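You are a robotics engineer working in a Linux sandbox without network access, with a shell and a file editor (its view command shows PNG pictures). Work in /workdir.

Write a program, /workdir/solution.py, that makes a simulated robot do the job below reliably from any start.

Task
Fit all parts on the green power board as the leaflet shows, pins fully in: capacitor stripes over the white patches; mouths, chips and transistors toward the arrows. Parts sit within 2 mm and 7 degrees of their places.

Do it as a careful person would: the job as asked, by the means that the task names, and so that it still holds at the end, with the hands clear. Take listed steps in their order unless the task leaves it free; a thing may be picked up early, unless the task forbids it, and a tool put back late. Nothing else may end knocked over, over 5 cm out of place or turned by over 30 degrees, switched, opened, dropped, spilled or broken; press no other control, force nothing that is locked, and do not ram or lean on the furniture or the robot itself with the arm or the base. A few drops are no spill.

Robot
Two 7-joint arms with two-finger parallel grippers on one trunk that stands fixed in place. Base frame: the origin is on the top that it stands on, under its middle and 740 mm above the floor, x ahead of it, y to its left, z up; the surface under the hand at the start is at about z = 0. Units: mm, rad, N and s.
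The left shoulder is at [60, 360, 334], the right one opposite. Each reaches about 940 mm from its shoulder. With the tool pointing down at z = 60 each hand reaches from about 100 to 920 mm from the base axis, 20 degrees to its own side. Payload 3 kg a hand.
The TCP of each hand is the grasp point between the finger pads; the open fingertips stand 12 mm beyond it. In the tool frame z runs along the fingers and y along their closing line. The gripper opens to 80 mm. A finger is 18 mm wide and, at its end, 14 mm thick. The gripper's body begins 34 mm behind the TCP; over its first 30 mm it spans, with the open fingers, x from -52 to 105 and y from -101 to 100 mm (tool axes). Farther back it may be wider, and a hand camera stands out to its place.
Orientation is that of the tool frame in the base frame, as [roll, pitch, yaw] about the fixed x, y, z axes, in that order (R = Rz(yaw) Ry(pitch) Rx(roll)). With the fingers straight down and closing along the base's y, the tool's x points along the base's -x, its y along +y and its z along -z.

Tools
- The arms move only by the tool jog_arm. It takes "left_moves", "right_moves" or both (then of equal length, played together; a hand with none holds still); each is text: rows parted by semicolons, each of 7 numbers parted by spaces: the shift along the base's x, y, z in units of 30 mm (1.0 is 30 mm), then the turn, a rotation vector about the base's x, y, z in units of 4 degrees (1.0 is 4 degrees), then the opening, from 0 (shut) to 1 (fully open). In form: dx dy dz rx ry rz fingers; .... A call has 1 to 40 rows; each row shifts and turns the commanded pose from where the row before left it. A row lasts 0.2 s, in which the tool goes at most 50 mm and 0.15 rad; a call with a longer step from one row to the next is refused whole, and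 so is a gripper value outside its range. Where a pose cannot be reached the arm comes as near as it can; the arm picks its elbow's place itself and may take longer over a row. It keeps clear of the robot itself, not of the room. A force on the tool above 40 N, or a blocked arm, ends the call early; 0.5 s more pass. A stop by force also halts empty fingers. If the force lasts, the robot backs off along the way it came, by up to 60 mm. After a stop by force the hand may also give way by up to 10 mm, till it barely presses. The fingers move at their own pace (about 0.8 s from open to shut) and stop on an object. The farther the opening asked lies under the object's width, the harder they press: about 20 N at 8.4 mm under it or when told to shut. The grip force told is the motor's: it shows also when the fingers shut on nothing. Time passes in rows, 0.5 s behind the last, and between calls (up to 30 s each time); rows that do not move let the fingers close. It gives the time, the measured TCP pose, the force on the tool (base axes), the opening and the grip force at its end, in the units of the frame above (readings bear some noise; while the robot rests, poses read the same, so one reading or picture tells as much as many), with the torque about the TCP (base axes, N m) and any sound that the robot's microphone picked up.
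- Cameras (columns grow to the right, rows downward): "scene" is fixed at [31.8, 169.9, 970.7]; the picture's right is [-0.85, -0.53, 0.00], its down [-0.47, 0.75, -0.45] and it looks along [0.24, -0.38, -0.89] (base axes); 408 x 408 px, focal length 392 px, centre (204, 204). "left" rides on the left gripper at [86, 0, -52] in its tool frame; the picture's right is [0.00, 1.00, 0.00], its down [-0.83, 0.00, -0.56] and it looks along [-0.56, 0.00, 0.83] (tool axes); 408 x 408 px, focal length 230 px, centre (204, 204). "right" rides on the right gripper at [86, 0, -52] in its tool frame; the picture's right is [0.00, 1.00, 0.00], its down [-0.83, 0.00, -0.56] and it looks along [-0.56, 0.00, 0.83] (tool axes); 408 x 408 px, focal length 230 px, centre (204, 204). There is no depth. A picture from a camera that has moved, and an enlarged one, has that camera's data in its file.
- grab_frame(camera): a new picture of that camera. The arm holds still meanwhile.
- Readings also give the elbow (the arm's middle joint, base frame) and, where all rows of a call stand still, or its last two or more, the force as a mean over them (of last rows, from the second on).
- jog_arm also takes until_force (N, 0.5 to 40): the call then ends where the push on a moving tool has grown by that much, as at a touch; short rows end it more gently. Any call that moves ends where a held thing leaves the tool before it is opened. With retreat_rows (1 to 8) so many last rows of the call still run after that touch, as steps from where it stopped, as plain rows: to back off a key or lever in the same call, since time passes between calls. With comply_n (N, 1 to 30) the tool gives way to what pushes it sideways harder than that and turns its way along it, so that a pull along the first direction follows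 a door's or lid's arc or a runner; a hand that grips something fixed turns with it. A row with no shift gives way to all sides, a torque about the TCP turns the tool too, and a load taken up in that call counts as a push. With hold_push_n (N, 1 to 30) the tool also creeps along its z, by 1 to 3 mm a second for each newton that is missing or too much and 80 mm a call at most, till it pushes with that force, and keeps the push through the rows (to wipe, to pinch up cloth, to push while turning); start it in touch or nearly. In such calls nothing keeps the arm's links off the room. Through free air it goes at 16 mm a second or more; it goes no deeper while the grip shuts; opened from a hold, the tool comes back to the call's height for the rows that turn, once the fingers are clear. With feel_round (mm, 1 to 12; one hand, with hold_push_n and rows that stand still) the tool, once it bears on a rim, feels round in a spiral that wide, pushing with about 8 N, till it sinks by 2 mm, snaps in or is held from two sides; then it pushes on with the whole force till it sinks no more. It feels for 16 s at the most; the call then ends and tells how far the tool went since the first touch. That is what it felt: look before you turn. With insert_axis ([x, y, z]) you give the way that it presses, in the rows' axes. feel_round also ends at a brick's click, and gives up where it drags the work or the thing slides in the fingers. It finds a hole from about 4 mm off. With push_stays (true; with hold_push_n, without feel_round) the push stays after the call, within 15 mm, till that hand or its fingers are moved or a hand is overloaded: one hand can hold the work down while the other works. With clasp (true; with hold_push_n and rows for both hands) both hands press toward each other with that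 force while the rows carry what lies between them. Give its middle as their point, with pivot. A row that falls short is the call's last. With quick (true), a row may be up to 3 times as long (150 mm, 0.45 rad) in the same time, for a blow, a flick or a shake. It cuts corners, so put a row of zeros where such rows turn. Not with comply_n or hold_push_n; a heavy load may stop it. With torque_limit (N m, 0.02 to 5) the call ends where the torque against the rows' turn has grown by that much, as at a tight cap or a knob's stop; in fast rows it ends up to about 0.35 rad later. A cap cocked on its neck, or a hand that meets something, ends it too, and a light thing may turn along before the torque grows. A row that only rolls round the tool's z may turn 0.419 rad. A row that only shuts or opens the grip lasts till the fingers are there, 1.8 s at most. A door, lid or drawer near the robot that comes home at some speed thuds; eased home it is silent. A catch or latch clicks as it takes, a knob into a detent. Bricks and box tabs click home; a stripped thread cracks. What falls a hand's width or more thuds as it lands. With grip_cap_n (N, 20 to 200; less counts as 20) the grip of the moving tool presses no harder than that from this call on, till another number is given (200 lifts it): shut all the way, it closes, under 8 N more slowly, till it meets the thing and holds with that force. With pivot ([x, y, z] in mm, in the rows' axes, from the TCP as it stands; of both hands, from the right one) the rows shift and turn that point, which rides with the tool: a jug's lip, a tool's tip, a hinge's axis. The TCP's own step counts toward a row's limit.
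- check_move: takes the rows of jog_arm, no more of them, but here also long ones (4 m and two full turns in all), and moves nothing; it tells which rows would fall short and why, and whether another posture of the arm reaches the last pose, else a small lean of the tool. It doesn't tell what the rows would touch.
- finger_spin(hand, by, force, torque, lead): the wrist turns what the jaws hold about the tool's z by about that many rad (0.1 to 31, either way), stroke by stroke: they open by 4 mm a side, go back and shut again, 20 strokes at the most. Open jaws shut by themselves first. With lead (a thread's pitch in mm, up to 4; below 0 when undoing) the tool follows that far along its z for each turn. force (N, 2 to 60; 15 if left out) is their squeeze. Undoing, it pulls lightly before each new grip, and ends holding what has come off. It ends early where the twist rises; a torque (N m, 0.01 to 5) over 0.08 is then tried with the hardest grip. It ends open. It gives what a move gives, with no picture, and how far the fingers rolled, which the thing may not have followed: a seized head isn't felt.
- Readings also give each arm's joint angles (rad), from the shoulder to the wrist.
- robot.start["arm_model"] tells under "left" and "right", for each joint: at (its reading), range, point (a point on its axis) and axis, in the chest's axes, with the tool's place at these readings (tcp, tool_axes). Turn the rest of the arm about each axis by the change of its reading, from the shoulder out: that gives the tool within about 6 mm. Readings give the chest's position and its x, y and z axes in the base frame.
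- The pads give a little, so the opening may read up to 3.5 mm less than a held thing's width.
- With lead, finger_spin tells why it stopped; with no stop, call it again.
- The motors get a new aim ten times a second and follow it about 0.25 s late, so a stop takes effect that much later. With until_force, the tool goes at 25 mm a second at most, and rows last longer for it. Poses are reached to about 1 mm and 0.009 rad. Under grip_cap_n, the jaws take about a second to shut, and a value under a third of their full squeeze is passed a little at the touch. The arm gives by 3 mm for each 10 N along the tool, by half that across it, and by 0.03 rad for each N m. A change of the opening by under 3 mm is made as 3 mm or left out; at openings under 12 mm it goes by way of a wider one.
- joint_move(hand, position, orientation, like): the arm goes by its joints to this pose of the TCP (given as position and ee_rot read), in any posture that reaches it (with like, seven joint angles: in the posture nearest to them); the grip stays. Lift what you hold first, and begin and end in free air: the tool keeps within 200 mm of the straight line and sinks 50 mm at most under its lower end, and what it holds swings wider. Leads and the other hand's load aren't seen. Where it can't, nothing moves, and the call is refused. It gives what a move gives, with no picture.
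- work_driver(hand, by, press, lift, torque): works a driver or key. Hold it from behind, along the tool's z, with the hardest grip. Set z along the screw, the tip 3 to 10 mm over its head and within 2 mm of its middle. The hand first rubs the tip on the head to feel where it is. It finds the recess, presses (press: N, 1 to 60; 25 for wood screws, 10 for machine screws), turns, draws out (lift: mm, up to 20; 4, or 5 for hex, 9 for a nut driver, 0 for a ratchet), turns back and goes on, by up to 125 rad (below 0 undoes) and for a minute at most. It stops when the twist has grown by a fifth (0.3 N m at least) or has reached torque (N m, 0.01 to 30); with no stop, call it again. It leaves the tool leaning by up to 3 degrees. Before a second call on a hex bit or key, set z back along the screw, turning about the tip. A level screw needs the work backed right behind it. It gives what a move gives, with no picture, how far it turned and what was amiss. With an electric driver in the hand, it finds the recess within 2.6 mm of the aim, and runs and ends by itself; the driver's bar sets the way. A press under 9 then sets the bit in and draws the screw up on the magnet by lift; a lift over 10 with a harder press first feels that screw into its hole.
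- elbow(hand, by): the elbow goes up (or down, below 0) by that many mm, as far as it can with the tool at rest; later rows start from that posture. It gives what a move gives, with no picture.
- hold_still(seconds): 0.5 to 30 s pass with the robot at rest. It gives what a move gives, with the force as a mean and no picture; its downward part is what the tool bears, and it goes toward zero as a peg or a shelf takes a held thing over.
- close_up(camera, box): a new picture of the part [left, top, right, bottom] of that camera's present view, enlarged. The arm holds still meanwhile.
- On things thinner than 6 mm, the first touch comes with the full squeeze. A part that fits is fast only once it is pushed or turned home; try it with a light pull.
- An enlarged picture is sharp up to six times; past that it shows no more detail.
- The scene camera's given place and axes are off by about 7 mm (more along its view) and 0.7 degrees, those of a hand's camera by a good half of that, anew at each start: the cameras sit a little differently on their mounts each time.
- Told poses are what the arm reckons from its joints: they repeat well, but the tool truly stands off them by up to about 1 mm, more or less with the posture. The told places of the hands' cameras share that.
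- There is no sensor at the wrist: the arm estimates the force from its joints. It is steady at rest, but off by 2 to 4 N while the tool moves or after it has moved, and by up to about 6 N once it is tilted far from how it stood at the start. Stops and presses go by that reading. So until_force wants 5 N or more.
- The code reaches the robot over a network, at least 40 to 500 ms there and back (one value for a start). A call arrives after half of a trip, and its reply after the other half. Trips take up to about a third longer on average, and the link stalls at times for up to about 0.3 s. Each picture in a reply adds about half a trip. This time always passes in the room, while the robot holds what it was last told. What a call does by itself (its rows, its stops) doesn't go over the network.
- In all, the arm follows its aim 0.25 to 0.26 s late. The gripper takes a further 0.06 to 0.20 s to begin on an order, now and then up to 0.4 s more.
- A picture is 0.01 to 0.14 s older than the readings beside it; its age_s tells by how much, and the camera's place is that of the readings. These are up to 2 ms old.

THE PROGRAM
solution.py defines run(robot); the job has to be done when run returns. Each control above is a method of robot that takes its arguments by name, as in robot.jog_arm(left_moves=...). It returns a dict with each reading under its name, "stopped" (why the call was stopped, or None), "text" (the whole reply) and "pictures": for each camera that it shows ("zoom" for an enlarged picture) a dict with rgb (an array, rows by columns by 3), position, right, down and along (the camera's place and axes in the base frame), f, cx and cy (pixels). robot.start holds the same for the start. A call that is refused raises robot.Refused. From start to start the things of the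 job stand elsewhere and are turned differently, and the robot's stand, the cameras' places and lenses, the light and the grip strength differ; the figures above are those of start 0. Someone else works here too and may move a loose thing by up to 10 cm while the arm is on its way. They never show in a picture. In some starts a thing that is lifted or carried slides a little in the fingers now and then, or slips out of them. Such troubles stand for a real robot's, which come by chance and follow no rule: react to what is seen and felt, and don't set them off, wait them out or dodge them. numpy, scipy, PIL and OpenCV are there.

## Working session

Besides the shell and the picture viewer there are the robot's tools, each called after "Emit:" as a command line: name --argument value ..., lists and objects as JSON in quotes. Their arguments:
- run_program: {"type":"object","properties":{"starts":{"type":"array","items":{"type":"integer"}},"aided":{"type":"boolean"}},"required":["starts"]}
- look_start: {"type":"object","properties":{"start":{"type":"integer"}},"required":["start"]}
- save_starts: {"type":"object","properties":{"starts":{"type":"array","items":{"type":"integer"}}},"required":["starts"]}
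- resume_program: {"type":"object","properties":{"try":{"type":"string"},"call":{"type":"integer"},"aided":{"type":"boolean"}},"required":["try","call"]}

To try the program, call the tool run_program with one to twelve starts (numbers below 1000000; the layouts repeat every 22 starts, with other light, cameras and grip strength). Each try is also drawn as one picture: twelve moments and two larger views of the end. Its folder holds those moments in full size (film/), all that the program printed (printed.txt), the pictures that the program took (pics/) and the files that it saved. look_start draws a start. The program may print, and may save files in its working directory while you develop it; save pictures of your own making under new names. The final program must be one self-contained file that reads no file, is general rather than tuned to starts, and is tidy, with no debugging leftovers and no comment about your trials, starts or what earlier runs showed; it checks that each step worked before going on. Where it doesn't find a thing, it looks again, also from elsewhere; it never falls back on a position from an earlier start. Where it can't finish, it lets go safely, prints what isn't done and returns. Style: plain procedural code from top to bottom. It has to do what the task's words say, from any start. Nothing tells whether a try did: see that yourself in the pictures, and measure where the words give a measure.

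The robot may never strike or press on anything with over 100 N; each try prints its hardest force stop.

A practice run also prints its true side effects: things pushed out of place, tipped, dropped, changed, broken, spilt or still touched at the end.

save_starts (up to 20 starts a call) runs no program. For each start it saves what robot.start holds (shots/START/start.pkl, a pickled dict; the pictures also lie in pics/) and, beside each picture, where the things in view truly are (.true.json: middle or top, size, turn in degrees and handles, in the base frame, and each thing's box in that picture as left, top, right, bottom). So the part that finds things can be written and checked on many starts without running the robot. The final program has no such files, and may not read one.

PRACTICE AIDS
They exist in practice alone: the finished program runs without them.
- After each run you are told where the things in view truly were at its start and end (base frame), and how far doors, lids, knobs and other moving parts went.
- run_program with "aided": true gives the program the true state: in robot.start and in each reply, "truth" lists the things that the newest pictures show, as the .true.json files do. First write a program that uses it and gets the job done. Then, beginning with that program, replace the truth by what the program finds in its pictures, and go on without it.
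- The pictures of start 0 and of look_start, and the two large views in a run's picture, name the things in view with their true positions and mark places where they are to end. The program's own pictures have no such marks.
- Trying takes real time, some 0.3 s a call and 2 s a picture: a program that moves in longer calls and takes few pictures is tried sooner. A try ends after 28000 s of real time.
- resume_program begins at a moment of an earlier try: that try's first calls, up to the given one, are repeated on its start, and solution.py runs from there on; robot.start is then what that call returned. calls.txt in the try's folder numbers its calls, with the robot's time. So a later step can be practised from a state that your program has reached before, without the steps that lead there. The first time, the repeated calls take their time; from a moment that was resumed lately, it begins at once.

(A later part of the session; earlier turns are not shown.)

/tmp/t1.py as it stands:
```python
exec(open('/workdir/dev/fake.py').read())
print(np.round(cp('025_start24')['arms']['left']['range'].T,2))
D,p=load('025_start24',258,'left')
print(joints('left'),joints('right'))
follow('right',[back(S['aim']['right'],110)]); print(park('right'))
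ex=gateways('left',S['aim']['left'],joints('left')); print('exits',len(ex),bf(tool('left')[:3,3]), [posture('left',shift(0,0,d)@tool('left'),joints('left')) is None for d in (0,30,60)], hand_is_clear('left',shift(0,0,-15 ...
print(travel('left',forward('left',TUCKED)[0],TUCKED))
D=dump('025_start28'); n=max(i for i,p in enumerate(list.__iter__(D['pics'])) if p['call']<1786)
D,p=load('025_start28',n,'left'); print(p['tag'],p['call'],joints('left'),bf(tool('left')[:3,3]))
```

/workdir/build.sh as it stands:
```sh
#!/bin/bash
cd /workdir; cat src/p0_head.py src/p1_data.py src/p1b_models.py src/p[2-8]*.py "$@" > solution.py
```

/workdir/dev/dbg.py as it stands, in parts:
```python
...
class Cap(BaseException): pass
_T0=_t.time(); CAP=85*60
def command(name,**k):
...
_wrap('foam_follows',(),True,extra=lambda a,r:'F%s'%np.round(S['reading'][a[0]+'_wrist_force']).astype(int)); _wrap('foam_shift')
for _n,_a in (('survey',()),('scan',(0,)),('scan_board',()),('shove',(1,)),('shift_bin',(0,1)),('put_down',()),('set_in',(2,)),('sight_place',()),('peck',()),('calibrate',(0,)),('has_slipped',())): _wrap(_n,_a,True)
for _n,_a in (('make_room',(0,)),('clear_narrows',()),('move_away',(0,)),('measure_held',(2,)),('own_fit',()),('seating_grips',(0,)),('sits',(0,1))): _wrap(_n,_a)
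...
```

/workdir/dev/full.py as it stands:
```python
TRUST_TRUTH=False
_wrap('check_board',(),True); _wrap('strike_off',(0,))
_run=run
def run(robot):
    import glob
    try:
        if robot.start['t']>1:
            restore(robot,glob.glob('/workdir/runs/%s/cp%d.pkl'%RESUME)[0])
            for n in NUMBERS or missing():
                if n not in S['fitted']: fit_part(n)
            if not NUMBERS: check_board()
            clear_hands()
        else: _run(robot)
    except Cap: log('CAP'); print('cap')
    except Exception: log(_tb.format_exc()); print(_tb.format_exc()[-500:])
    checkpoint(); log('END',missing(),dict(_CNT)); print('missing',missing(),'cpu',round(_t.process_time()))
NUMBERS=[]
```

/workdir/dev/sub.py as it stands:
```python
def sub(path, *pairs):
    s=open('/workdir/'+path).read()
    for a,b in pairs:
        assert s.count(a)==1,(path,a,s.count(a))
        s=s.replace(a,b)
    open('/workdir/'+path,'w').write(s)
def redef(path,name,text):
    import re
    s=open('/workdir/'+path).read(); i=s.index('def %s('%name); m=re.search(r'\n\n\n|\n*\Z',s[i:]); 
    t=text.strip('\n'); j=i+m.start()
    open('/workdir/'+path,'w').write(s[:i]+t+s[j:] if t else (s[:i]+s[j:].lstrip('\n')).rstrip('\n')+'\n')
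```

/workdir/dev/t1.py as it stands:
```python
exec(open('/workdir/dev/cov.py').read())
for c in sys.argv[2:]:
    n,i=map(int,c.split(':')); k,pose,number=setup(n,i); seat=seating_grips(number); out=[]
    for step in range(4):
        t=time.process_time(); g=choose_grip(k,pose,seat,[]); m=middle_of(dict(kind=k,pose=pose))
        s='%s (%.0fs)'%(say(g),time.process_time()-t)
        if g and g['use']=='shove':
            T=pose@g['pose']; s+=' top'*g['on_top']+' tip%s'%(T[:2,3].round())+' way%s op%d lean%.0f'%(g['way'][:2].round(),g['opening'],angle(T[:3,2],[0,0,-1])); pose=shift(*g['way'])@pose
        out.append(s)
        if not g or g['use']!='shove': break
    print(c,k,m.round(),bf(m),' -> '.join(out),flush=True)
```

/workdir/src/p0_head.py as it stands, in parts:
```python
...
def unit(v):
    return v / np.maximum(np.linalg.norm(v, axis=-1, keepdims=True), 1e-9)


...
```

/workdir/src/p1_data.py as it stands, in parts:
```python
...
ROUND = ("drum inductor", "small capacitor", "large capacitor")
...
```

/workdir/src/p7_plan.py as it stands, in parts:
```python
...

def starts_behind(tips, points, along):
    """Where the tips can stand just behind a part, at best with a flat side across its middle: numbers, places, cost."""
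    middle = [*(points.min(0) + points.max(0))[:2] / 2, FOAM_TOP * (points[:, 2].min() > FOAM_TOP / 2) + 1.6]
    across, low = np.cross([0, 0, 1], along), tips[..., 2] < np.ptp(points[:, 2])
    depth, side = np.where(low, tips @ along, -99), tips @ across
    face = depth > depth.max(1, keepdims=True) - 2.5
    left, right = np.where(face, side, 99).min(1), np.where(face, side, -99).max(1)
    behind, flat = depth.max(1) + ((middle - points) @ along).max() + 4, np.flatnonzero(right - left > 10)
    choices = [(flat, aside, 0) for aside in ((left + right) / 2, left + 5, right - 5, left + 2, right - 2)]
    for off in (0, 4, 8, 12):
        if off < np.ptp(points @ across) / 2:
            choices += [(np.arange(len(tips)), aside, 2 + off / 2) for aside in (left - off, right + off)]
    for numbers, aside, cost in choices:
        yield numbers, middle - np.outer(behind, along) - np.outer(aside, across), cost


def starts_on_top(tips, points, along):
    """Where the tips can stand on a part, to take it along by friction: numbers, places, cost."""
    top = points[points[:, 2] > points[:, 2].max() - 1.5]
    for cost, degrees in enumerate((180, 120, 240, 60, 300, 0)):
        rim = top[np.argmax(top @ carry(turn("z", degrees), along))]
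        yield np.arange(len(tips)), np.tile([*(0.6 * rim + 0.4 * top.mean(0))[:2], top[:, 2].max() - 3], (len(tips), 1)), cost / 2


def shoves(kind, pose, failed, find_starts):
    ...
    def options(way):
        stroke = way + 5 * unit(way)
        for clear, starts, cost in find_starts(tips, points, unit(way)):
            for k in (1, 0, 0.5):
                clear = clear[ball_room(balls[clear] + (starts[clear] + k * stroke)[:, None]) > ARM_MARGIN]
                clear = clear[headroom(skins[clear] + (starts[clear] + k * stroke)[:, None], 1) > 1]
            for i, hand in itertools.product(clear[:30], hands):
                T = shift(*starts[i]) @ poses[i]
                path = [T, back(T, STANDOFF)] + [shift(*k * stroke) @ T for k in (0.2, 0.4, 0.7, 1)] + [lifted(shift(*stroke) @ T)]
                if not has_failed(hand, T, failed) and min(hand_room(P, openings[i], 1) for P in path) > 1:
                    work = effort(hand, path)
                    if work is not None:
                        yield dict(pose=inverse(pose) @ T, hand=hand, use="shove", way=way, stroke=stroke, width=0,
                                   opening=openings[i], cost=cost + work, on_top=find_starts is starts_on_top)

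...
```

```bash
cd /workdir; python3 dev/l.py 031_start53:11:0:60; python3 dev/l.py 032_start9:8:0:24;  grep -h -E "RESULT" runs/031_start*/log.txt | awk '{print $4, $6}' | sed 's/s$//' | awk '{s[$1]+=$2; n[$1]++} END{for(k in s) printf "%s:%.0f(%d) ",k,s[k]/n[k],n[k]; print ""}'
```

```text
## 031_start53:11:0:60 49
966 ===== 11 small capacitor | 971 EX <510 497 8 t90 s147 c0.88 e0.38 p0.95> T:d1 dz-0 t90 p193 | 971 G None cpu10 | 973 EX <440 507 13 t90 s146 c0.53 e0.35 p03> T:d216 dz-0 t90 p194 | 973 G {l moveR w36+10 c8.6 z27 sl90 cl-49} | 978 LA None T:d216 dz-0 t90 p195 | 978 make_room (510 497 8) None p194 cpu8 | 983 EX <510 498 8 t90 s149 c0.88 e0.42 p0.93> T:d2 dz-0 t90 p196 | 983 G {l push w0+80 c9.5 z-19 sl87 cl-24} cpu21 | 991 push (502 488 8) (502 442 8) | 995 EX <514 495 8 t87 s135 c0.79 e0.35 p0.98> T:d3 dz-0 t90 p197 | 995 G None cpu12 | 997 EX <439 507 12 t90 s138 c0.50 e0.31 p0.10> T:d217 dz-1 t90 p198 | 997 G {l moveR w35+6 c9.1 z29 sl90 cl-20} | 1001 LA None T:d217 dz-1 t90 p199 | 1001 make_room (514 495 8) None p198 | 1006 EX <515 495 8 t90 s129 c0.82 e0.32 p0.86> T:d3 dz-0 t90 p200 | 1006 G None cpu11 | 1008 EX <439 507 12 t90 s500 c1.00 e1.00 p00> None T:d217 dz-1 t90 p201 cpu9 | 1008 make_room (515 495 8) None p201 cpu9 | 1010 EX <514 495 8 t90 s133 c0.82 e0.35 p0.88> T:d3 dz-0 t90 p202 | 1010 G None cpu11 | 1010 make_room (514 495 8) None | 1012 EX <514 494 8 t90 s130 c0.83 e0.34 p0.81> T:d2 dz-0 t90 p203 | 1012 G {l push w0+0 c103.4 z-22 sl108 cl180} cpu15 | 1019 push (509 483 8) (498 501 8) | 1022 EX <511 511 8 t90 s139 c0.82 e0.38 p0.87> T:d3 dz-0 t90 p204 | 1022 G {l push w0+80 c9.8 z-10 sl74 cl-112} cpu20 | 1028 push (506 499 8) (506 454 8) | 1034 EX <515 507 8 t92 s133 c0.71 e0.39 p0.97> T:d3 dz0 t90 p205 | 1034 G None cpu11 | 1036 EX <515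 506 8 t90 s129 c0.80 e0.30 p0.92> T:d2 dz0 t90 p206 | 1036 G None cpu11 | 1036 make_room (515 506 8) None | 1038 EX <515 507 8 t90 s128 c0.81 e0.30 p0.90> T:d3 dz0 t90 p207 | 1038 G None cpu13 | 1038 make_room (515 507 8) None | 1040 EX <515 507 8 t90 s130 c0.81 e0.30 p0.93> T:d3 dz0 t90 p208 | 1040 G {l push w0+0 c102.9 z-28 sl114 cl53} cpu13 | 1048 push (512 494 8) (507 514 8) | 1052 EX <517 517 8 t90 s140 c0.83 e0.35 p0.92> T:d3 dz-0 t90 p209 | 1052 G None cpu11 | 1054 EX <517 516 8 t90 s131 c0.85 e0.27 p0.90> T:d3 dz-0 t90 p210 | 1054 G None cpu11 | 1054 make_room (517 516 8) None | 1056 EX <517 516 8 t90 s134 c0.83 e0.34 p0.91> T:d2 dz0 t90 p211 | 1056 G None cpu12 | 1056 make_room (517 516 8) None | 1056 RESULT 11 F 371s EX17 push4 make_room8
## 032_start9:8:0:24 44
44 ===== 8 small capacitor | 47 EX <510 498 8 t90 s157 c0.90 e0.46 p0.97> T:d2 dz-0 t90 p18 | 47 G {l drag w0+80 c6.6 z-25 sl99 cl0} cpu14 | 52 LA <510 497 8 t91 s285 c0.81 e0.41 p0.96> T:d2 dz-0 t90 p19 | 52 G {l drag w0+80 c6.5 z-34 sl108 cl-176} cpu14 | 56 LA <510 497 8 t94 s311 c0.83 e0.50 p0.96> T:d1 dz0 t90 p20 | 56 G {l drag w0+80 c6.4 z-31 sl103 cl5} cpu15 | 60 LA <510 497 8 t89 s274 c0.79 e0.38 p0.94> T:d2 dz-0 t90 p21 | 60 G {l drag w0+80 c8.3 z-23 sl93 cl163} cpu14 | 68 drag (502 487 8) (493 469 8) | 71 EX <508 493 8 t90 s162 c0.90 e0.54 p0.96> T:d2 dz-0 t90 p22 | 71 G {l drag w0+80 c6.4 z-22 sl101 cl1} cpu14 | 75 LA <509 493 8 t91 s284 c0.80 e0.43 p0.95> T:d2 dz-0 t90 p23 | 75 G {l drag w0+80 c6.2 z-23 sl102 cl2} cpu13 | 80 drag (500 483 8) (434 466 8) | 84 EX <506 494 8 t91 s153 c0.80 e0.49 p0.99> T:d2 dz0 t90 p24 | 84 G {l drag w0+80 c6.0 z-40 sl93 cl-11} cpu14 | 89 LA <506 494 8 t91 s285 c0.75 e0.46 p0.94> T:d2 dz-0 t90 p25 | 89 G {l drag w0+80 c6.6 z-36 sl95 cl171} cpu15 | 95 LA <506 494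 8 t89 s312 c0.84 e0.50 p0.98> T:d3 dz-0 t90 p26 | 95 G {l drag w0+80 c7.3 z-34 sl93 cl164} cpu10 | 100 drag (498 484 8) (482 456 8) | 102 EX <508 488 8 t90 s151 c0.86 e0.49 p0.84> T:d3 dz0 t90 p27 | 102 G {l moveR w23+10 c5.1 z4 sl104 cl170}
0:131(12) 1:114(12) 2:210(12) 3:137(12) 4:195(12) 5:224(12) 6:145(11) 7:154(11) 8:175(10) 9:123(10) 10:160(10) 11:153(9) 12:210(8) 13:117(9) 14:87(7) 15:148(7) 16:245(5) 17:98(3) 18:105(5) 
```

```bash
cd /workdir; cat > /tmp/e2.py <<'E'
exec(open('/workdir/dev/sub.py').read())
P='src/p7_plan.py'
sub(P,('def starts_behind(tips, points, along):','def starts_behind(kind, tips, points, along):'),('def starts_on_top(tips, points, along):','def starts_on_top(kind, tips, points, along):'),
('        if off < np.ptp(points @ across) / 2:','        if kind not in ROUND and off < np.ptp(points @ across) / 2:'),
('find_starts(tips, points, unit(way))','find_starts(kind, tips, points, unit(way))'),
('top = points[points[:, 2] > points[:, 2].max() - 1.5]','top = points[points[:, 2] > points[:, 2].max() - (0.6 if kind in ROUND else 2)]'))
E
python3 /tmp/e2.py; export OMP_NUM_THREADS=1; (python3 dev/t1.py x 0:7 0:12 1:9 2:1 2:18 4:8 8:6 9:11 10:1 10:12 > /tmp/c0.txt 2>&1 &); python3 dev/t1.py x 11:4 12:7 12:10 12:15 14:12 14:16 17:2 17:3 17:15 19:3 19:4; sleep 8; cat /tmp/c0.txt
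```

```text
11:4 orange terminal [ 220. -269.    7.] [  32. -100.    7.] r shove c22.6 (7s) top tip[ 197. -304.] way[22. 82.] op80 lean41 -> l move c4.9 (0s)
12:7 drum inductor [  51. -181.    8.] [ 143. -269.    8.] r shove c7.4 (14s) tip[  71. -213.] way[-30.  52.] op80 lean46 -> l moveR c5.9 (4s)
12:10 small capacitor [519. 251.   8.] [-288.  200.    8.] r shove c4.7 (13s) tip[490. 312.] way[ 22. -82.] op80 lean29 -> l moveR c4.3 (1s)
12:15 large capacitor [541. 237.  12.] [-274.  222.   12.] l shove c24.5 (23s) top tip[514. 278.] way[-28. -28.] op80 lean20 -> l moveR c4.5 (2s)
14:12 control card [ 178. -442.    4.] [ 206. -142.    4.] r shove c9.0 (7s) tip[ 137. -466.] way[58. 16.] op80 lean53 -> r moveR c7.6 (1s)
14:16 large capacitor [ 508. -546.   12.] [309. 188.  12.] r shove c20.5 (7s) top tip[ 521. -539.] way[-10.  39.] op80 lean0 -> r hand over c1.1 (1s)
17:2 film capacitor [557. 318.   5.] [-256.  238.    5.] l shove c5.7 (13s) tip[496. 369.] way[ -0. -25.] op80 lean22 -> l moveR c3.7 (1s)
17:3 fuse holder [440. -29.   6.] [ 92. 121.   6.] l shove c1.5 (9s) tip[442. -71.] way[-16.  58.] op80 lean20 -> l hand over c1.7 (0s)
17:15 large capacitor [434. 218.  12.] [-155.  114.   12.] r shove c0.2 (5s) tip[328. 218.] way[60.  0.] op0 lean0 -> l hand over c1.2 (1s)
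19:3 fuse holder [ 459. -145.    6.] [-42. 189.   6.] r shove c4.5 (16s) tip[ 481. -201.] way[-22.  82.] op80 lean15 -> l moveR c4.4 (1s)
19:4 orange terminal [  21. -520.    7.] [ 334. -249.    7.] r shove c7.4 (7s) tip[  78. -495.] way[-60. -60.] op80 lean46 -> r move c7.0 (0s)
0:7 drum inductor [ 206. -415.    9.] [  79. -114.    9.] r shove c8.5 (10s) tip[ 207. -435.] way[22. 12.] op80 lean44 -> l moveR c7.3 (1s)
0:12 control card [  61. -518.    4.] [ 181. -259.    4.] r shove c9.6 (7s) tip[ 125. -479.] way[-60. -60.] op80 lean46 -> r moveR c7.2 (1s)
1:9 small capacitor [492. 213.   8.] [-250.  172.    8.] l shove c20.2 (14s) top tip[527. 244.] way[-74. -43.] op80 lean0 -> l move c4.2 (2s)
2:1 film capacitor [ 126. -188.    6.] [  52. -193.    6.] l shove c6.1 (9s) tip[ 139. -225.] way[-16.  58.] op80 lean20 -> l moveR c5.1 (1s)
2:18 heat sink [ 186. -245.    7.] [ 109. -133.    7.] r shove c6.9 (8s) tip[ 216. -367.] way[-22.  82.] op0 lean15 -> l moveR c4.7 (1s)
4:8 small capacitor [ 440. -561.    8.] [424. 120.   8.] r shove c4.8 (20s) tip[ 499. -513.] way[-40.   0.] op80 lean28 -> r moveR c4.3 (1s)
8:6 drum inductor [ 554. -515.    9.] [278. 232.   9.] r shove c5.4 (6s) tip[ 573. -515.] way[-40.   0.] op80 lean10 -> r moveR c5.4 (2s)
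9:11 small capacitor [482. 470.   8.] [-408.  162.    8.] l shove c25.5 (15s) top tip[496. 456.] way[-28. -28.] op80 lean41 -> l moveR c5.5 (2s)
10:1 film capacitor [ 155. -143.    5.] [ -94. -165.    5.] l shove c4.2 (7s) tip[ 187. -262.] way[ 0. 85.] op80 lean18 -> l hand over c1.8 (1s)
10:12 control card [  82. -559.    4.] [ 322. -238.    4.] r shove c8.0 (7s) tip[ 127. -487.] way[ -0. -60.] op80 lean53 -> r moveR c5.9 (2s)
```

```bash
cd /workdir; sed -i 's/CAP=85\*60/CAP=100*60/' dev/dbg.py; ./build.sh dev/dbg.py dev/full.py; python3 -m pyflakes solution.py 2>/dev/null | head; python3 -c "import solution"
```

```text
(no output)
```

Emit:
run_program --starts '[68,69,71,72,73,79,81,82,86,87]' --aided false

```text
start 68: the program ran to its end; ended at 3348 s after 1765 calls; force stops 0; side effects: none; picture: runs/033_start68/film.png
truly, at the start (base frame, mm): fuse holder middle [341.0, -611.0, 6.0], turned -93.0 degrees; yellow film capacitor middle [145.0, -248.0, 6.0], turned -128.0 degrees; yellow film capacitor middle [180.0, -45.0, 6.0], turned -119.0 degrees; blue relay middle [95.0, -92.0, 13.0], turned -32.0 degrees; green terminal middle [488.0, -144.0, 7.0], turned -173.0 degrees; orange terminal middle [177.0, -165.0, 7.0], turned 3.0 degrees; drum inductor middle [460.0, -145.0, 9.0], turned -75.0 degrees; drum inductor middle [324.0, -309.0, 9.0], turned -174.0 degrees; small capacitor middle [236.0, -544.0, 8.0], turned 114.0 degrees; small capacitor middle [85.0, 54.0, 8.0], turned -172.0 degrees; small capacitor middle [465.0, 8.0, 8.0], turned -159.0 degrees; small capacitor middle [184.0, 275.0, 8.0], turned -12.0 degrees; ring choke middle [457.0, -64.0, 17.0], turned 161.0 degrees; large transformer middle [506.0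, -210.0, 18.0], turned -90.0 degrees; red control card middle [443.0, -211.0, 4.0], turned -158.0 degrees; large capacitor middle [511.0, 232.0, 12.0], turned 111.0 degrees
truly, at the end (base frame, mm): fuse holder middle [370.0, -78.0, 28.0], turned 90.0 degrees; yellow film capacitor middle [371.0, -228.0, 30.0], turned -90.0 degrees; yellow film capacitor middle [370.0, -125.0, 30.0], turned 88.0 degrees; blue relay middle [320.0, -40.0, 30.0], turned -90.0 degrees; green terminal middle [366.0, -30.0, 30.0], turned -180.0 degrees; orange terminal middle [272.0, -252.0, 30.0], turned 0.0 degrees; drum inductor middle [272.0, -186.0, 31.0], turned 87.0 degrees; drum inductor middle [272.0, -218.0, 31.0], turned 90.0 degrees; small capacitor middle [272.0, -82.0, 32.0], turned -90.0 degrees; small capacitor middle [85.0, 54.0, 8.0], turned -172.0 degrees; small capacitor middle [272.0, -107.0, 32.0], turned -90.0 degrees; small capacitor middle [272.0, -132.0, 32.0], turned -90.0 degrees; ring choke middle [370.0, -177.0, 34.0], turned 90.0 degrees; large transformer middle [320.0, -202.0, 35.0], turned -89.0 degrees; red control card middle [272.0, -40.0, 36.0], turned -90.0 degrees; large capacitor middle [320.0, -122.0, 38.0], turned -90.0 degrees
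Not fitted: part 12 of the leaflet, a small capacitor.
missing [11] cpu 683

start 69: the program ran to its end; ended at 3526 s after 1866 calls; force stops 0; side effects: none; picture: runs/033_start69/film.png
truly, at the start (base frame, mm): fuse holder middle [204.0, -272.0, 6.0], turned -98.0 degrees; yellow film capacitor middle [571.0, 32.0, 6.0], turned -40.0 degrees; yellow film capacitor middle [202.0, -161.0, 6.0], turned -162.0 degrees; blue relay middle [522.0, -69.0, 13.0], turned 20.0 degrees; green terminal middle [345.0, 184.0, 7.0], turned 153.0 degrees; orange terminal middle [405.0, -321.0, 12.0], turned 73.0 degrees; small capacitor middle [549.0, -247.0, 8.0], turned -76.0 degrees; small capacitor middle [536.0, -25.0, 8.0], turned 35.0 degrees; small capacitor middle [479.0, -118.0, 8.0], turned 38.0 degrees; small capacitor middle [465.0, -231.0, 8.0], turned 5.0 degrees; ring choke middle [163.0, 146.0, 17.0], turned -178.0 degrees; large transformer middle [197.0, -352.0, 18.0], turned 35.0 degrees; red control card middle [491.0, -485.0, 9.0], turned -111.0 degrees; large capacitor middle [450.0, -180.0, 13.0], turned -33.0 degrees; large capacitor middle [154.0, -231.0, 13.0], turned -55.0 degrees; heat sink middle [168.0, -97.0, 7.0], turned -175.0 degrees
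truly, at the end (base frame, mm): fuse holder middle [371.0, -177.0, 28.0], turned -90.0 degrees; yellow film capacitor middle [370.0, -328.0, 30.0], turned -90.0 degrees; yellow film capacitor middle [370.0, -225.0, 30.0], turned 90.0 degrees; blue relay middle [320.0, -140.0, 30.0], turned -91.0 degrees; green terminal middle [367.0, -130.0, 30.0], turned 179.0 degrees; orange terminal middle [272.0, -352.0, 30.0], turned -1.0 degrees; drum inductor middle [272.0, -286.0, 31.0], turned 90.0 degrees; drum inductor middle [272.0, -318.0, 31.0], turned 92.0 degrees; small capacitor middle [273.0, -256.0, 32.0], turned -90.0 degrees; small capacitor middle [272.0, -232.0, 32.0], turned -91.0 degrees; small capacitor middle [272.0, -182.0, 32.0], turned -90.0 degrees; small capacitor middle [272.0, -207.0, 32.0], turned -91.0 degrees; ring choke middle [370.0, -277.0, 34.0], turned 90.0 degrees; large transformer middle [320.0, -302.0, 35.0], turned -91.0 degrees; red control card middle [272.0, -140.0, 36.0], turned -91.0 degrees; large capacitor middle [320.0, -222.0, 38.0], turned -91.0 degrees
missing [] cpu 660

start 71: the program ran to its end; ended at 3567 s after 2282 calls; force stops 0; side effects: pb bulk1 is still touched; picture: runs/033_start71/film.png
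truly, at the start (base frame, mm): fuse holder middle [489.0, -610.0, 6.0], turned -143.0 degrees; yellow film capacitor middle [420.0, -528.0, 6.0], turned -110.0 degrees; blue relay middle [332.0, -370.0, 13.0], turned -42.0 degrees; green terminal middle [276.0, -229.0, 16.0], turned -91.0 degrees; orange terminal middle [136.0, -925.0, 7.0], turned 158.0 degrees; drum inductor middle [287.0, -987.0, 9.0], turned -134.0 degrees; drum inductor middle [492.0, -709.0, 9.0], turned -106.0 degrees; small capacitor middle [452.0, -645.0, 8.0], turned -7.0 degrees; small capacitor middle [474.0, -572.0, 8.0], turned 121.0 degrees; small capacitor middle [344.0, -22.0, 8.0], turned 123.0 degrees; small capacitor middle [405.0, -323.0, 19.0], turned -26.0 degrees; ring choke middle [284.0, -339.0, 19.0], turned -29.0 degrees; large transformer middle [199.0, -646.0, 18.0], turned 112.0 degrees; red control card middle [431.0, -610.0, 4.0], turned -154.0 degrees; large capacitor middle [465.0, -394.0, 13.0], turned -133.0 degrees; large capacitor middle [141.0, -737.0, 13.0], turned -16.0 degrees
truly, at the end (base frame, mm): fuse holder middle [371.0, -478.0, 28.0], turned -90.0 degrees; yellow film capacitor middle [371.0, -526.0, 30.0], turned 90.0 degrees; yellow film capacitor middle [370.0, -628.0, 30.0], turned -90.0 degrees; blue relay middle [321.0, -440.0, 30.0], turned -89.0 degrees; green terminal middle [366.0, -430.0, 30.0], turned -180.0 degrees; orange terminal middle [273.0, -652.0, 30.0], turned 0.0 degrees; drum inductor middle [527.0, -168.0, 13.0], turned -36.0 degrees; drum inductor middle [272.0, -618.0, 31.0], turned 91.0 degrees; small capacitor middle [272.0, -532.0, 32.0], turned -89.0 degrees; small capacitor middle [272.0, -482.0, 32.0], turned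 -90.0 degrees; small capacitor middle [272.0, -507.0, 32.0], turned -88.0 degrees; small capacitor middle [272.0, -557.0, 32.0], turned -86.0 degrees; ring choke middle [370.0, -576.0, 34.0], turned -90.0 degrees; large transformer middle [321.0, -602.0, 35.0], turned -90.0 degrees; red control card middle [272.0, -440.0, 36.0], turned -90.0 degrees; large capacitor middle [320.0, -484.0, 38.0], turned -89.0 degrees
cap
missing [7, 16, 17, 18] cpu 472

start 72: the program ran to its end; ended at 2774 s after 1502 calls; force stops 0; side effects: none; picture: runs/033_start72/film.png
truly, at the start (base frame, mm): fuse holder middle [481.0, -372.0, 6.0], turned 78.0 degrees; yellow film capacitor middle [494.0, 86.0, 7.0], turned 121.0 degrees; yellow film capacitor middle [141.0, 49.0, 6.0], turned 61.0 degrees; blue relay middle [440.0, -142.0, 13.0], turned -68.0 degrees; green terminal middle [106.0, -118.0, 7.0], turned -4.0 degrees; orange terminal middle [534.0, -386.0, 7.0], turned -96.0 degrees; drum inductor middle [511.0, -405.0, 9.0], turned 10.0 degrees; drum inductor middle [493.0, -656.0, 9.0], turned 123.0 degrees; small capacitor middle [200.0, -652.0, 8.0], turned 30.0 degrees; small capacitor middle [514.0, -199.0, 8.0], turned 77.0 degrees; small capacitor middle [425.0, -219.0, 8.0], turned 14.0 degrees; small capacitor middle [467.0, -111.0, 8.0], turned 111.0 degrees; ring choke middle [227.0, -117.0, 17.0], turned 178.0 degrees; large transformer middle [213.0, -489.0, 19.0], turned 105.0 degrees; red control card middle [425.0, -289.0, 4.0], turned 152.0 degrees; large capacitor middle [533.0, -59.0, 15.0], turned -2.0 degrees
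truly, at the end (base frame, mm): fuse holder middle [370.0, -178.0, 28.0], turned 90.0 degrees; yellow film capacitor middle [370.0, -226.0, 30.0], turned 90.0 degrees; yellow film capacitor middle [370.0, -328.0, 30.0], turned -89.0 degrees; blue relay middle [320.0, -140.0, 30.0], turned -89.0 degrees; green terminal middle [366.0, -130.0, 30.0], turned -180.0 degrees; orange terminal middle [272.0, -352.0, 30.0], turned 1.0 degrees; drum inductor middle [272.0, -318.0, 31.0], turned 93.0 degrees; drum inductor middle [272.0, -286.0, 31.0], turned -87.0 degrees; small capacitor middle [272.0, -232.0, 32.0], turned -90.0 degrees; small capacitor middle [272.0, -182.0, 32.0], turned -89.0 degrees; small capacitor middle [272.0, -207.0, 32.0], turned -89.0 degrees; small capacitor middle [272.0, -257.0, 32.0], turned -92.0 degrees; ring choke middle [370.0, -277.0, 34.0], turned 91.0 degrees; large transformer middle [320.0, -302.0, 35.0], turned -89.0 degrees; red control card middle [272.0, -140.0, 36.0], turned -90.0 degrees; large capacitor middle [320.0, -222.0, 38.0], turned -89.0 degrees
missing [] cpu 592

start 73: the program ran to its end; ended at 3437 s after 1894 calls; force stops 1, the hardest at 40 N; side effects: ch socket3 was pushed out of place; picture: runs/033_start73/film.png
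truly, at the start (base frame, mm): fuse holder middle [484.0, -349.0, 6.0], turned 14.0 degrees; yellow film capacitor middle [437.0, -15.0, 6.0], turned 165.0 degrees; yellow film capacitor middle [488.0, -132.0, 6.0], turned 158.0 degrees; blue relay middle [97.0, 163.0, 13.0], turned 68.0 degrees; green terminal middle [92.0, 99.0, 7.0], turned -170.0 degrees; orange terminal middle [516.0, -458.0, 7.0], turned -133.0 degrees; drum inductor middle [171.0, -80.0, 9.0], turned 100.0 degrees; drum inductor middle [445.0, -530.0, 9.0], turned 114.0 degrees; small capacitor middle [238.0, -555.0, 8.0], turned -178.0 degrees; small capacitor middle [471.0, 7.0, 8.0], turned -65.0 degrees; small capacitor middle [285.0, 27.0, 8.0], turned 2.0 degrees; small capacitor middle [498.0, -47.0, 8.0], turned 134.0 degrees; ring choke middle [177.0, 86.0, 17.0], turned 83.0 degrees; large capacitor middle [146.0, 228.0, 13.0], turned 88.0 degrees; large capacitor middle [444.0, -341.0, 13.0], turned -15.0 degrees; heat sink middle [232.0, 33.0, 12.0], turned 76.0 degrees
truly, at the end (base frame, mm): fuse holder middle [489.0, 34.0, 6.0], turned 38.0 degrees; yellow film capacitor middle [370.0, -126.0, 30.0], turned 90.0 degrees; yellow film capacitor middle [370.0, -228.0, 30.0], turned 90.0 degrees; blue relay middle [320.0, -40.0, 30.0], turned -90.0 degrees; green terminal middle [366.0, -30.0, 30.0], turned -180.0 degrees; orange terminal middle [272.0, -252.0, 30.0], turned 0.0 degrees; drum inductor middle [272.0, -186.0, 31.0], turned 87.0 degrees; drum inductor middle [272.0, -218.0, 31.0], turned -89.0 degrees; small capacitor middle [272.0, -157.0, 32.0], turned -88.0 degrees; small capacitor middle [272.0, -132.0, 32.0], turned -90.0 degrees; small capacitor middle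 [272.0, -82.0, 32.0], turned -91.0 degrees; small capacitor middle [272.0, -107.0, 32.0], turned -89.0 degrees; ring choke middle [370.0, -177.0, 34.0], turned -91.0 degrees; large transformer middle [320.0, -202.0, 35.0], turned -90.0 degrees; red control card middle [272.0, -40.0, 36.0], turned -89.0 degrees; large capacitor middle [320.0, -84.0, 38.0], turned -90.0 degrees
cap
missing [3] cpu 564

start 79: the program ran to its end; ended at 2493 s after 1325 calls; force stops 0; side effects: none; picture: runs/033_start79/film.png
truly, at the start (base frame, mm): fuse holder middle [477.0, -59.0, 6.0], turned -129.0 degrees; yellow film capacitor middle [173.0, -3.0, 6.0], turned 73.0 degrees; yellow film capacitor middle [148.0, 228.0, 6.0], turned 16.0 degrees; blue relay middle [96.0, 27.0, 13.0], turned -147.0 degrees; green terminal middle [266.0, 170.0, 16.0], turned -68.0 degrees; orange terminal middle [425.0, -475.0, 7.0], turned 113.0 degrees; drum inductor middle [503.0, -164.0, 9.0], turned -173.0 degrees; drum inductor middle [523.0, -335.0, 9.0], turned -27.0 degrees; small capacitor middle [419.0, -28.0, 8.0], turned 141.0 degrees; small capacitor middle [457.0, 114.0, 8.0], turned -148.0 degrees; small capacitor middle [63.0, 136.0, 8.0], turned -171.0 degrees; small capacitor middle [149.0, -60.0, 8.0], turned -124.0 degrees; ring choke middle [516.0, -83.0, 17.0], turned -114.0 degrees; large transformer middle [260.0, -207.0, 20.0], turned 152.0 degrees; red control card middle [338.0, -201.0, 7.0], turned -17.0 degrees; large capacitor middle [439.0, 43.0, 13.0], turned -149.0 degrees
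truly, at the end (base frame, mm): fuse holder middle [370.0, 22.0, 28.0], turned -90.0 degrees; yellow film capacitor middle [370.0, -26.0, 30.0], turned -90.0 degrees; yellow film capacitor middle [370.0, -128.0, 30.0], turned -90.0 degrees; blue relay middle [320.0, 60.0, 30.0], turned -90.0 degrees; green terminal middle [366.0, 70.0, 30.0], turned 180.0 degrees; orange terminal middle [272.0, -152.0, 30.0], turned -1.0 degrees; drum inductor middle [272.0, -118.0, 31.0], turned -88.0 degrees; drum inductor middle [272.0, -86.0, 31.0], turned 90.0 degrees; small capacitor middle [272.0, -32.0, 32.0], turned -89.0 degrees; small capacitor middle [272.0, 18.0, 32.0], turned -90.0 degrees; small capacitor middle [272.0, -57.0, 32.0], turned -94.0 degrees; small capacitor middle [272.0, -7.0, 32.0], turned -89.0 degrees; ring choke middle [370.0, -77.0, 34.0], turned 90.0 degrees; large transformer middle [320.0, -102.0, 35.0], turned -90.0 degrees; red control card middle [272.0, 60.0, 36.0], turned -90.0 degrees; large capacitor middle [320.0, 16.0, 38.0], turned -90.0 degrees
missing [] cpu 341

start 81: the program ran to its end; ended at 3500 s after 1783 calls; force stops 20, the hardest at 49 N; side effects: none; picture: runs/033_start81/film.png
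truly, at the start (base frame, mm): fuse holder middle [450.0, -87.0, 6.0], turned 164.0 degrees; yellow film capacitor middle [529.0, 186.0, 6.0], turned -120.0 degrees; yellow film capacitor middle [513.0, -123.0, 6.0], turned -115.0 degrees; blue relay middle [307.0, 364.0, 13.0], turned -148.0 degrees; green terminal middle [511.0, 128.0, 7.0], turned -33.0 degrees; orange terminal middle [387.0, -472.0, 7.0], turned 143.0 degrees; drum inductor middle [409.0, -491.0, 9.0], turned 61.0 degrees; drum inductor middle [423.0, -46.0, 9.0], turned -148.0 degrees; small capacitor middle [140.0, -135.0, 8.0], turned -133.0 degrees; small capacitor middle [132.0, 31.0, 8.0], turned 144.0 degrees; small capacitor middle [522.0, 47.0, 8.0], turned 55.0 degrees; ring choke middle [503.0, -8.0, 17.0], turned 175.0 degrees; large transformer middle [526.0, -283.0, 18.0], turned 43.0 degrees; red control card middle [193.0, -379.0, 4.0], turned 93.0 degrees; large capacitor middle [201.0, 302.0, 12.0], turned -85.0 degrees; large capacitor middle [415.0, -181.0, 19.0], turned -10.0 degrees
truly, at the end (base frame, mm): fuse holder middle [370.0, 23.0, 28.0], turned -91.0 degrees; yellow film capacitor middle [370.0, -26.0, 30.0], turned -90.0 degrees; yellow film capacitor middle [370.0, -128.0, 30.0], turned 91.0 degrees; blue relay middle [320.0, 60.0, 30.0], turned -90.0 degrees; green terminal middle [366.0, 71.0, 30.0], turned 180.0 degrees; orange terminal middle [272.0, -152.0, 30.0], turned 0.0 degrees; drum inductor middle [272.0, -118.0, 31.0], turned 92.0 degrees; drum inductor middle [272.0, -86.0, 31.0], turned -89.0 degrees; small capacitor middle [272.0, -32.0, 32.0], turned -91.0 degrees; small capacitor middle [272.0, -7.0, 32.0], turned -90.0 degrees; small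 capacitor middle [272.0, 18.0, 32.0], turned -90.0 degrees; small capacitor middle [272.0, -57.0, 32.0], turned -90.0 degrees; ring choke middle [370.0, -77.0, 34.0], turned -90.0 degrees; large transformer middle [320.0, -102.0, 35.0], turned -90.0 degrees; red control card middle [272.0, 60.0, 36.0], turned -90.0 degrees; large capacitor middle [320.0, 16.0, 38.0], turned -90.0 degrees
cap
missing [16, 17, 18] cpu 634

start 82: the program ran to its end; ended at 2247 s after 1373 calls; force stops 0; side effects: none; picture: runs/033_start82/film.png
truly, at the start (base frame, mm): fuse holder middle [257.0, -155.0, 14.0], turned 99.0 degrees; yellow film capacitor middle [165.0, 157.0, 6.0], turned 121.0 degrees; yellow film capacitor middle [213.0, 382.0, 14.0], turned 102.0 degrees; blue relay middle [527.0, 43.0, 13.0], turned 179.0 degrees; green terminal middle [487.0, 160.0, 7.0], turned 153.0 degrees; orange terminal middle [143.0, 6.0, 7.0], turned 179.0 degrees; drum inductor middle [129.0, -64.0, 9.0], turned 142.0 degrees; drum inductor middle [442.0, 98.0, 9.0], turned -117.0 degrees; small capacitor middle [431.0, -45.0, 8.0], turned 148.0 degrees; small capacitor middle [193.0, 200.0, 8.0], turned -101.0 degrees; small capacitor middle [462.0, 214.0, 8.0], turned 128.0 degrees; small capacitor middle [302.0, 320.0, 18.0], turned 0.0 degrees; ring choke middle [529.0, 94.0, 17.0], turned -75.0 degrees; large transformer middle [427.0, -355.0, 18.0], turned -82.0 degrees; red control card middle [516.0, -80.0, 4.0], turned 129.0 degrees; large capacitor middle [144.0, 112.0, 13.0], turned 6.0 degrees
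truly, at the end (base frame, mm): fuse holder middle [370.0, 122.0, 28.0], turned -90.0 degrees; yellow film capacitor middle [370.0, 74.0, 30.0], turned 90.0 degrees; yellow film capacitor middle [370.0, -28.0, 30.0], turned 91.0 degrees; blue relay middle [320.0, 160.0, 30.0], turned -90.0 degrees; green terminal middle [366.0, 170.0, 30.0], turned 180.0 degrees; orange terminal middle [272.0, -52.0, 30.0], turned 0.0 degrees; drum inductor middle [272.0, 14.0, 31.0], turned -88.0 degrees; drum inductor middle [272.0, -18.0, 31.0], turned -87.0 degrees; small capacitor middle [272.0, 118.0, 32.0], turned -91.0 degrees; small capacitor middle [272.0, 68.0, 32.0], turned -89.0 degrees; small capacitor middle [272.0, 93.0, 32.0], turned -97.0 degrees; small capacitor middle [272.0, 43.0, 32.0], turned -89.0 degrees; ring choke middle [370.0, 23.0, 34.0], turned 90.0 degrees; large transformer middle [320.0, -2.0, 35.0], turned -90.0 degrees; red control card middle [272.0, 160.0, 36.0], turned -90.0 degrees; large capacitor middle [320.0, 78.0, 38.0], turned -90.0 degrees
missing [] cpu 349

start 86: the program ran to its end; ended at 2884 s after 1397 calls; force stops 1, the hardest at 40 N; side effects: none; picture: runs/033_start86/film.png
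truly, at the start (base frame, mm): fuse holder middle [440.0, -29.0, 6.0], turned 65.0 degrees; yellow film capacitor middle [444.0, -85.0, 6.0], turned 154.0 degrees; yellow film capacitor middle [144.0, 252.0, 6.0], turned -171.0 degrees; blue relay middle [531.0, 71.0, 13.0], turned 95.0 degrees; green terminal middle [539.0, 231.0, 7.0], turned -147.0 degrees; orange terminal middle [144.0, -125.0, 7.0], turned -108.0 degrees; drum inductor middle [530.0, -341.0, 9.0], turned 102.0 degrees; drum inductor middle [300.0, -444.0, 9.0], turned -79.0 degrees; small capacitor middle [158.0, -166.0, 8.0], turned -117.0 degrees; small capacitor middle [218.0, 351.0, 8.0], turned -22.0 degrees; small capacitor middle [531.0, 20.0, 8.0], turned 92.0 degrees; small capacitor middle [171.0, 196.0, 8.0], turned 125.0 degrees; ring choke middle [179.0, 78.0, 17.0], turned -24.0 degrees; large transformer middle [427.0, -190.0, 18.0], turned 30.0 degrees; red control card middle [437.0, 81.0, 4.0], turned -169.0 degrees; large capacitor middle [264.0, 329.0, 24.0], turned -93.0 degrees
truly, at the end (base frame, mm): fuse holder middle [370.0, 22.0, 28.0], turned 90.0 degrees; yellow film capacitor middle [370.0, -26.0, 30.0], turned 90.0 degrees; yellow film capacitor middle [370.0, -128.0, 30.0], turned -89.0 degrees; blue relay middle [320.0, 60.0, 30.0], turned -90.0 degrees; green terminal middle [366.0, 70.0, 30.0], turned -180.0 degrees; orange terminal middle [272.0, -152.0, 30.0], turned 0.0 degrees; drum inductor middle [272.0, -86.0, 31.0], turned -92.0 degrees; drum inductor middle [272.0, -118.0, 31.0], turned -90.0 degrees; small capacitor middle [272.0, -57.0, 32.0], turned -90.0 degrees; small capacitor middle [272.0, -32.0, 32.0], turned -91.0 degrees; small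 capacitor middle [272.0, 18.0, 32.0], turned -89.0 degrees; small capacitor middle [272.0, -7.0, 32.0], turned -89.0 degrees; ring choke middle [370.0, -77.0, 34.0], turned -90.0 degrees; large transformer middle [320.0, -102.0, 35.0], turned -90.0 degrees; red control card middle [272.0, 60.0, 36.0], turned -90.0 degrees; large capacitor middle [320.0, -22.0, 38.0], turned -90.0 degrees
missing [] cpu 634

start 87: the program ran to its end; ended at 3353 s after 1503 calls; force stops 0; side effects: none; picture: runs/033_start87/film.png
truly, at the start (base frame, mm): fuse holder middle [475.0, -284.0, 6.0], turned 162.0 degrees; yellow film capacitor middle [451.0, 16.0, 6.0], turned -149.0 degrees; yellow film capacitor middle [337.0, 357.0, 7.0], turned -152.0 degrees; blue relay middle [404.0, 84.0, 13.0], turned -127.0 degrees; green terminal middle [405.0, 9.0, 7.0], turned -106.0 degrees; orange terminal middle [134.0, -61.0, 7.0], turned 55.0 degrees; drum inductor middle [448.0, -167.0, 9.0], turned -110.0 degrees; drum inductor middle [449.0, -131.0, 9.0], turned -89.0 degrees; small capacitor middle [368.0, -51.0, 8.0], turned 134.0 degrees; small capacitor middle [312.0, 443.0, 8.0], turned -56.0 degrees; small capacitor middle [482.0, 242.0, 8.0], turned -30.0 degrees; small capacitor middle [71.0, 148.0, 8.0], turned 169.0 degrees; ring choke middle [105.0, 58.0, 17.0], turned 87.0 degrees; large transformer middle [455.0, -47.0, 18.0], turned 53.0 degrees; red control card middle [393.0, -453.0, 4.0], turned -114.0 degrees; large capacitor middle [-30.0, 126.0, 13.0], turned 98.0 degrees
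truly, at the end (base frame, mm): fuse holder middle [320.0, 22.0, 28.0], turned -90.0 degrees; yellow film capacitor middle [320.0, -26.0, 30.0], turned 89.0 degrees; yellow film capacitor middle [320.0, -128.0, 30.0], turned -89.0 degrees; blue relay middle [270.0, 60.0, 30.0], turned -90.0 degrees; green terminal middle [316.0, 70.0, 30.0], turned 180.0 degrees; orange terminal middle [222.0, -152.0, 30.0], turned 0.0 degrees; drum inductor middle [222.0, -118.0, 31.0], turned 90.0 degrees; drum inductor middle [222.0, -86.0, 31.0], turned 91.0 degrees; small capacitor middle [222.0, -57.0, 32.0], turned -90.0 degrees; small capacitor middle [222.0, 18.0, 32.0], turned -89.0 degrees; small capacitor middle [222.0, -32.0, 32.0], turned -89.0 degrees; small capacitor middle [222.0, -7.0, 32.0], turned -90.0 degrees; ring choke middle [320.0, -77.0, 34.0], turned -90.0 degrees; large transformer middle [270.0, -102.0, 35.0], turned -90.0 degrees; red control card middle [222.0, 60.0, 36.0], turned -89.0 degrees; large capacitor middle [-57.0, 149.0, 12.0], turned 104.0 degrees
cap
missing [15, 16, 17, 18] cpu 1318
```

```bash
cd /workdir; for s in 68 69 71 72 73 79 81 82 86 87; do echo "## $s"; grep -h -E "RESULT|EXC|CAP" runs/033_start$s/log.txt | awk '{$1="";$2="";$3=""; print}' | sed 's/True//; s/examine/ex/; s/put_down/pd/; s/make_room/mr/; s/inspect/in/; s/  */ /g' | awk '{t=$2; sub("s","",t); if (t+0>170 || /False/ || /STOP/ || /LOST/) printf "%s |",$0} END{print ""}'; done
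```

```text
## 68
 11 False 278s ex14 mr14 | 16 False 184s ex18 mr14 | 11 False 278s ex14 mr14 | 16 False 131s ex14 mr14 | 11 False 283s ex14 mr14 | 16 216s ex13 mr11 pd1 |
## 69
 1 198s ex4 pd1 in2 LOST1 STOP1 travel1 | 2 395s ex7 pd2 in2 peck2 survey1 | 3 250s ex7 pd1 in2 LOST1 STOP1 | 4 249s ex9 pd1 survey2 | 6 181s ex3 pd2 | 8 153s ex2 in2 LOST1 STOP1 | 11 563s ex10 shove1 pd1 in2 survey2 travel44 | 13 299s ex3 in2 peck2 survey1 |
## 71
 1 782s ex4 pd3 in4 peck4 LOST1 STOP1 travel1 | 7 False 323s ex17 mr11 pd1 in2 LOST1 STOP1 travel1 | 8 353s ex2 pd1 in3 peck3 | 9 350s ex9 pd8 | 11 209s ex4 pry1 pd2 LOST1 STOP1 | 12 274s ex3 in2 peck2 survey1 |
## 72
 1 266s ex2 pd1 in2 peck2 | 16 546s ex32 pd1 survey2 |
## 73
 3 False 800s ex39 pd6 survey2 | 3 False 477s ex14 pd4 STOP1 |
## 79
 2 257s ex5 pd4 | 7 174s ex3 shift_bin1 pd1 | 18 172s ex4 shove1 pd1 |
## 81
 2 275s ex2 pd1 in2 peck2 | 12 238s ex4 shove2 pd1 | 15 250s ex3 pd1 in2 LOST1 STOP1 travel1 | 16 False 1251s ex16 pd14 in15 STOP20 |
## 82
 2 198s ex4 shove1 pd1 in2 LOST1 STOP1 | 9 187s ex2 in2 LOST1 STOP1 | 10 190s ex5 in2 LOST2 STOP2 travel1 | 14 273s ex2 pd1 in3 peck2 |
## 86
 7 239s ex5 pd4 | 10 174s ex3 shove1 pd1 | 15 159s ex5 LOST1 STOP1 travel1 | 16 730s ex37 pry1 pd4 in4 survey1 STOP1 |
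## 87
 2 240s ex2 pd1 in2 peck2 | 11 194s ex4 pd1 in2 LOST1 STOP1 | 15 False 913s ex17 shove9 mr2 pd1 travel10 | 16 False 602s ex14 shove2 mr12 travel8 |
```

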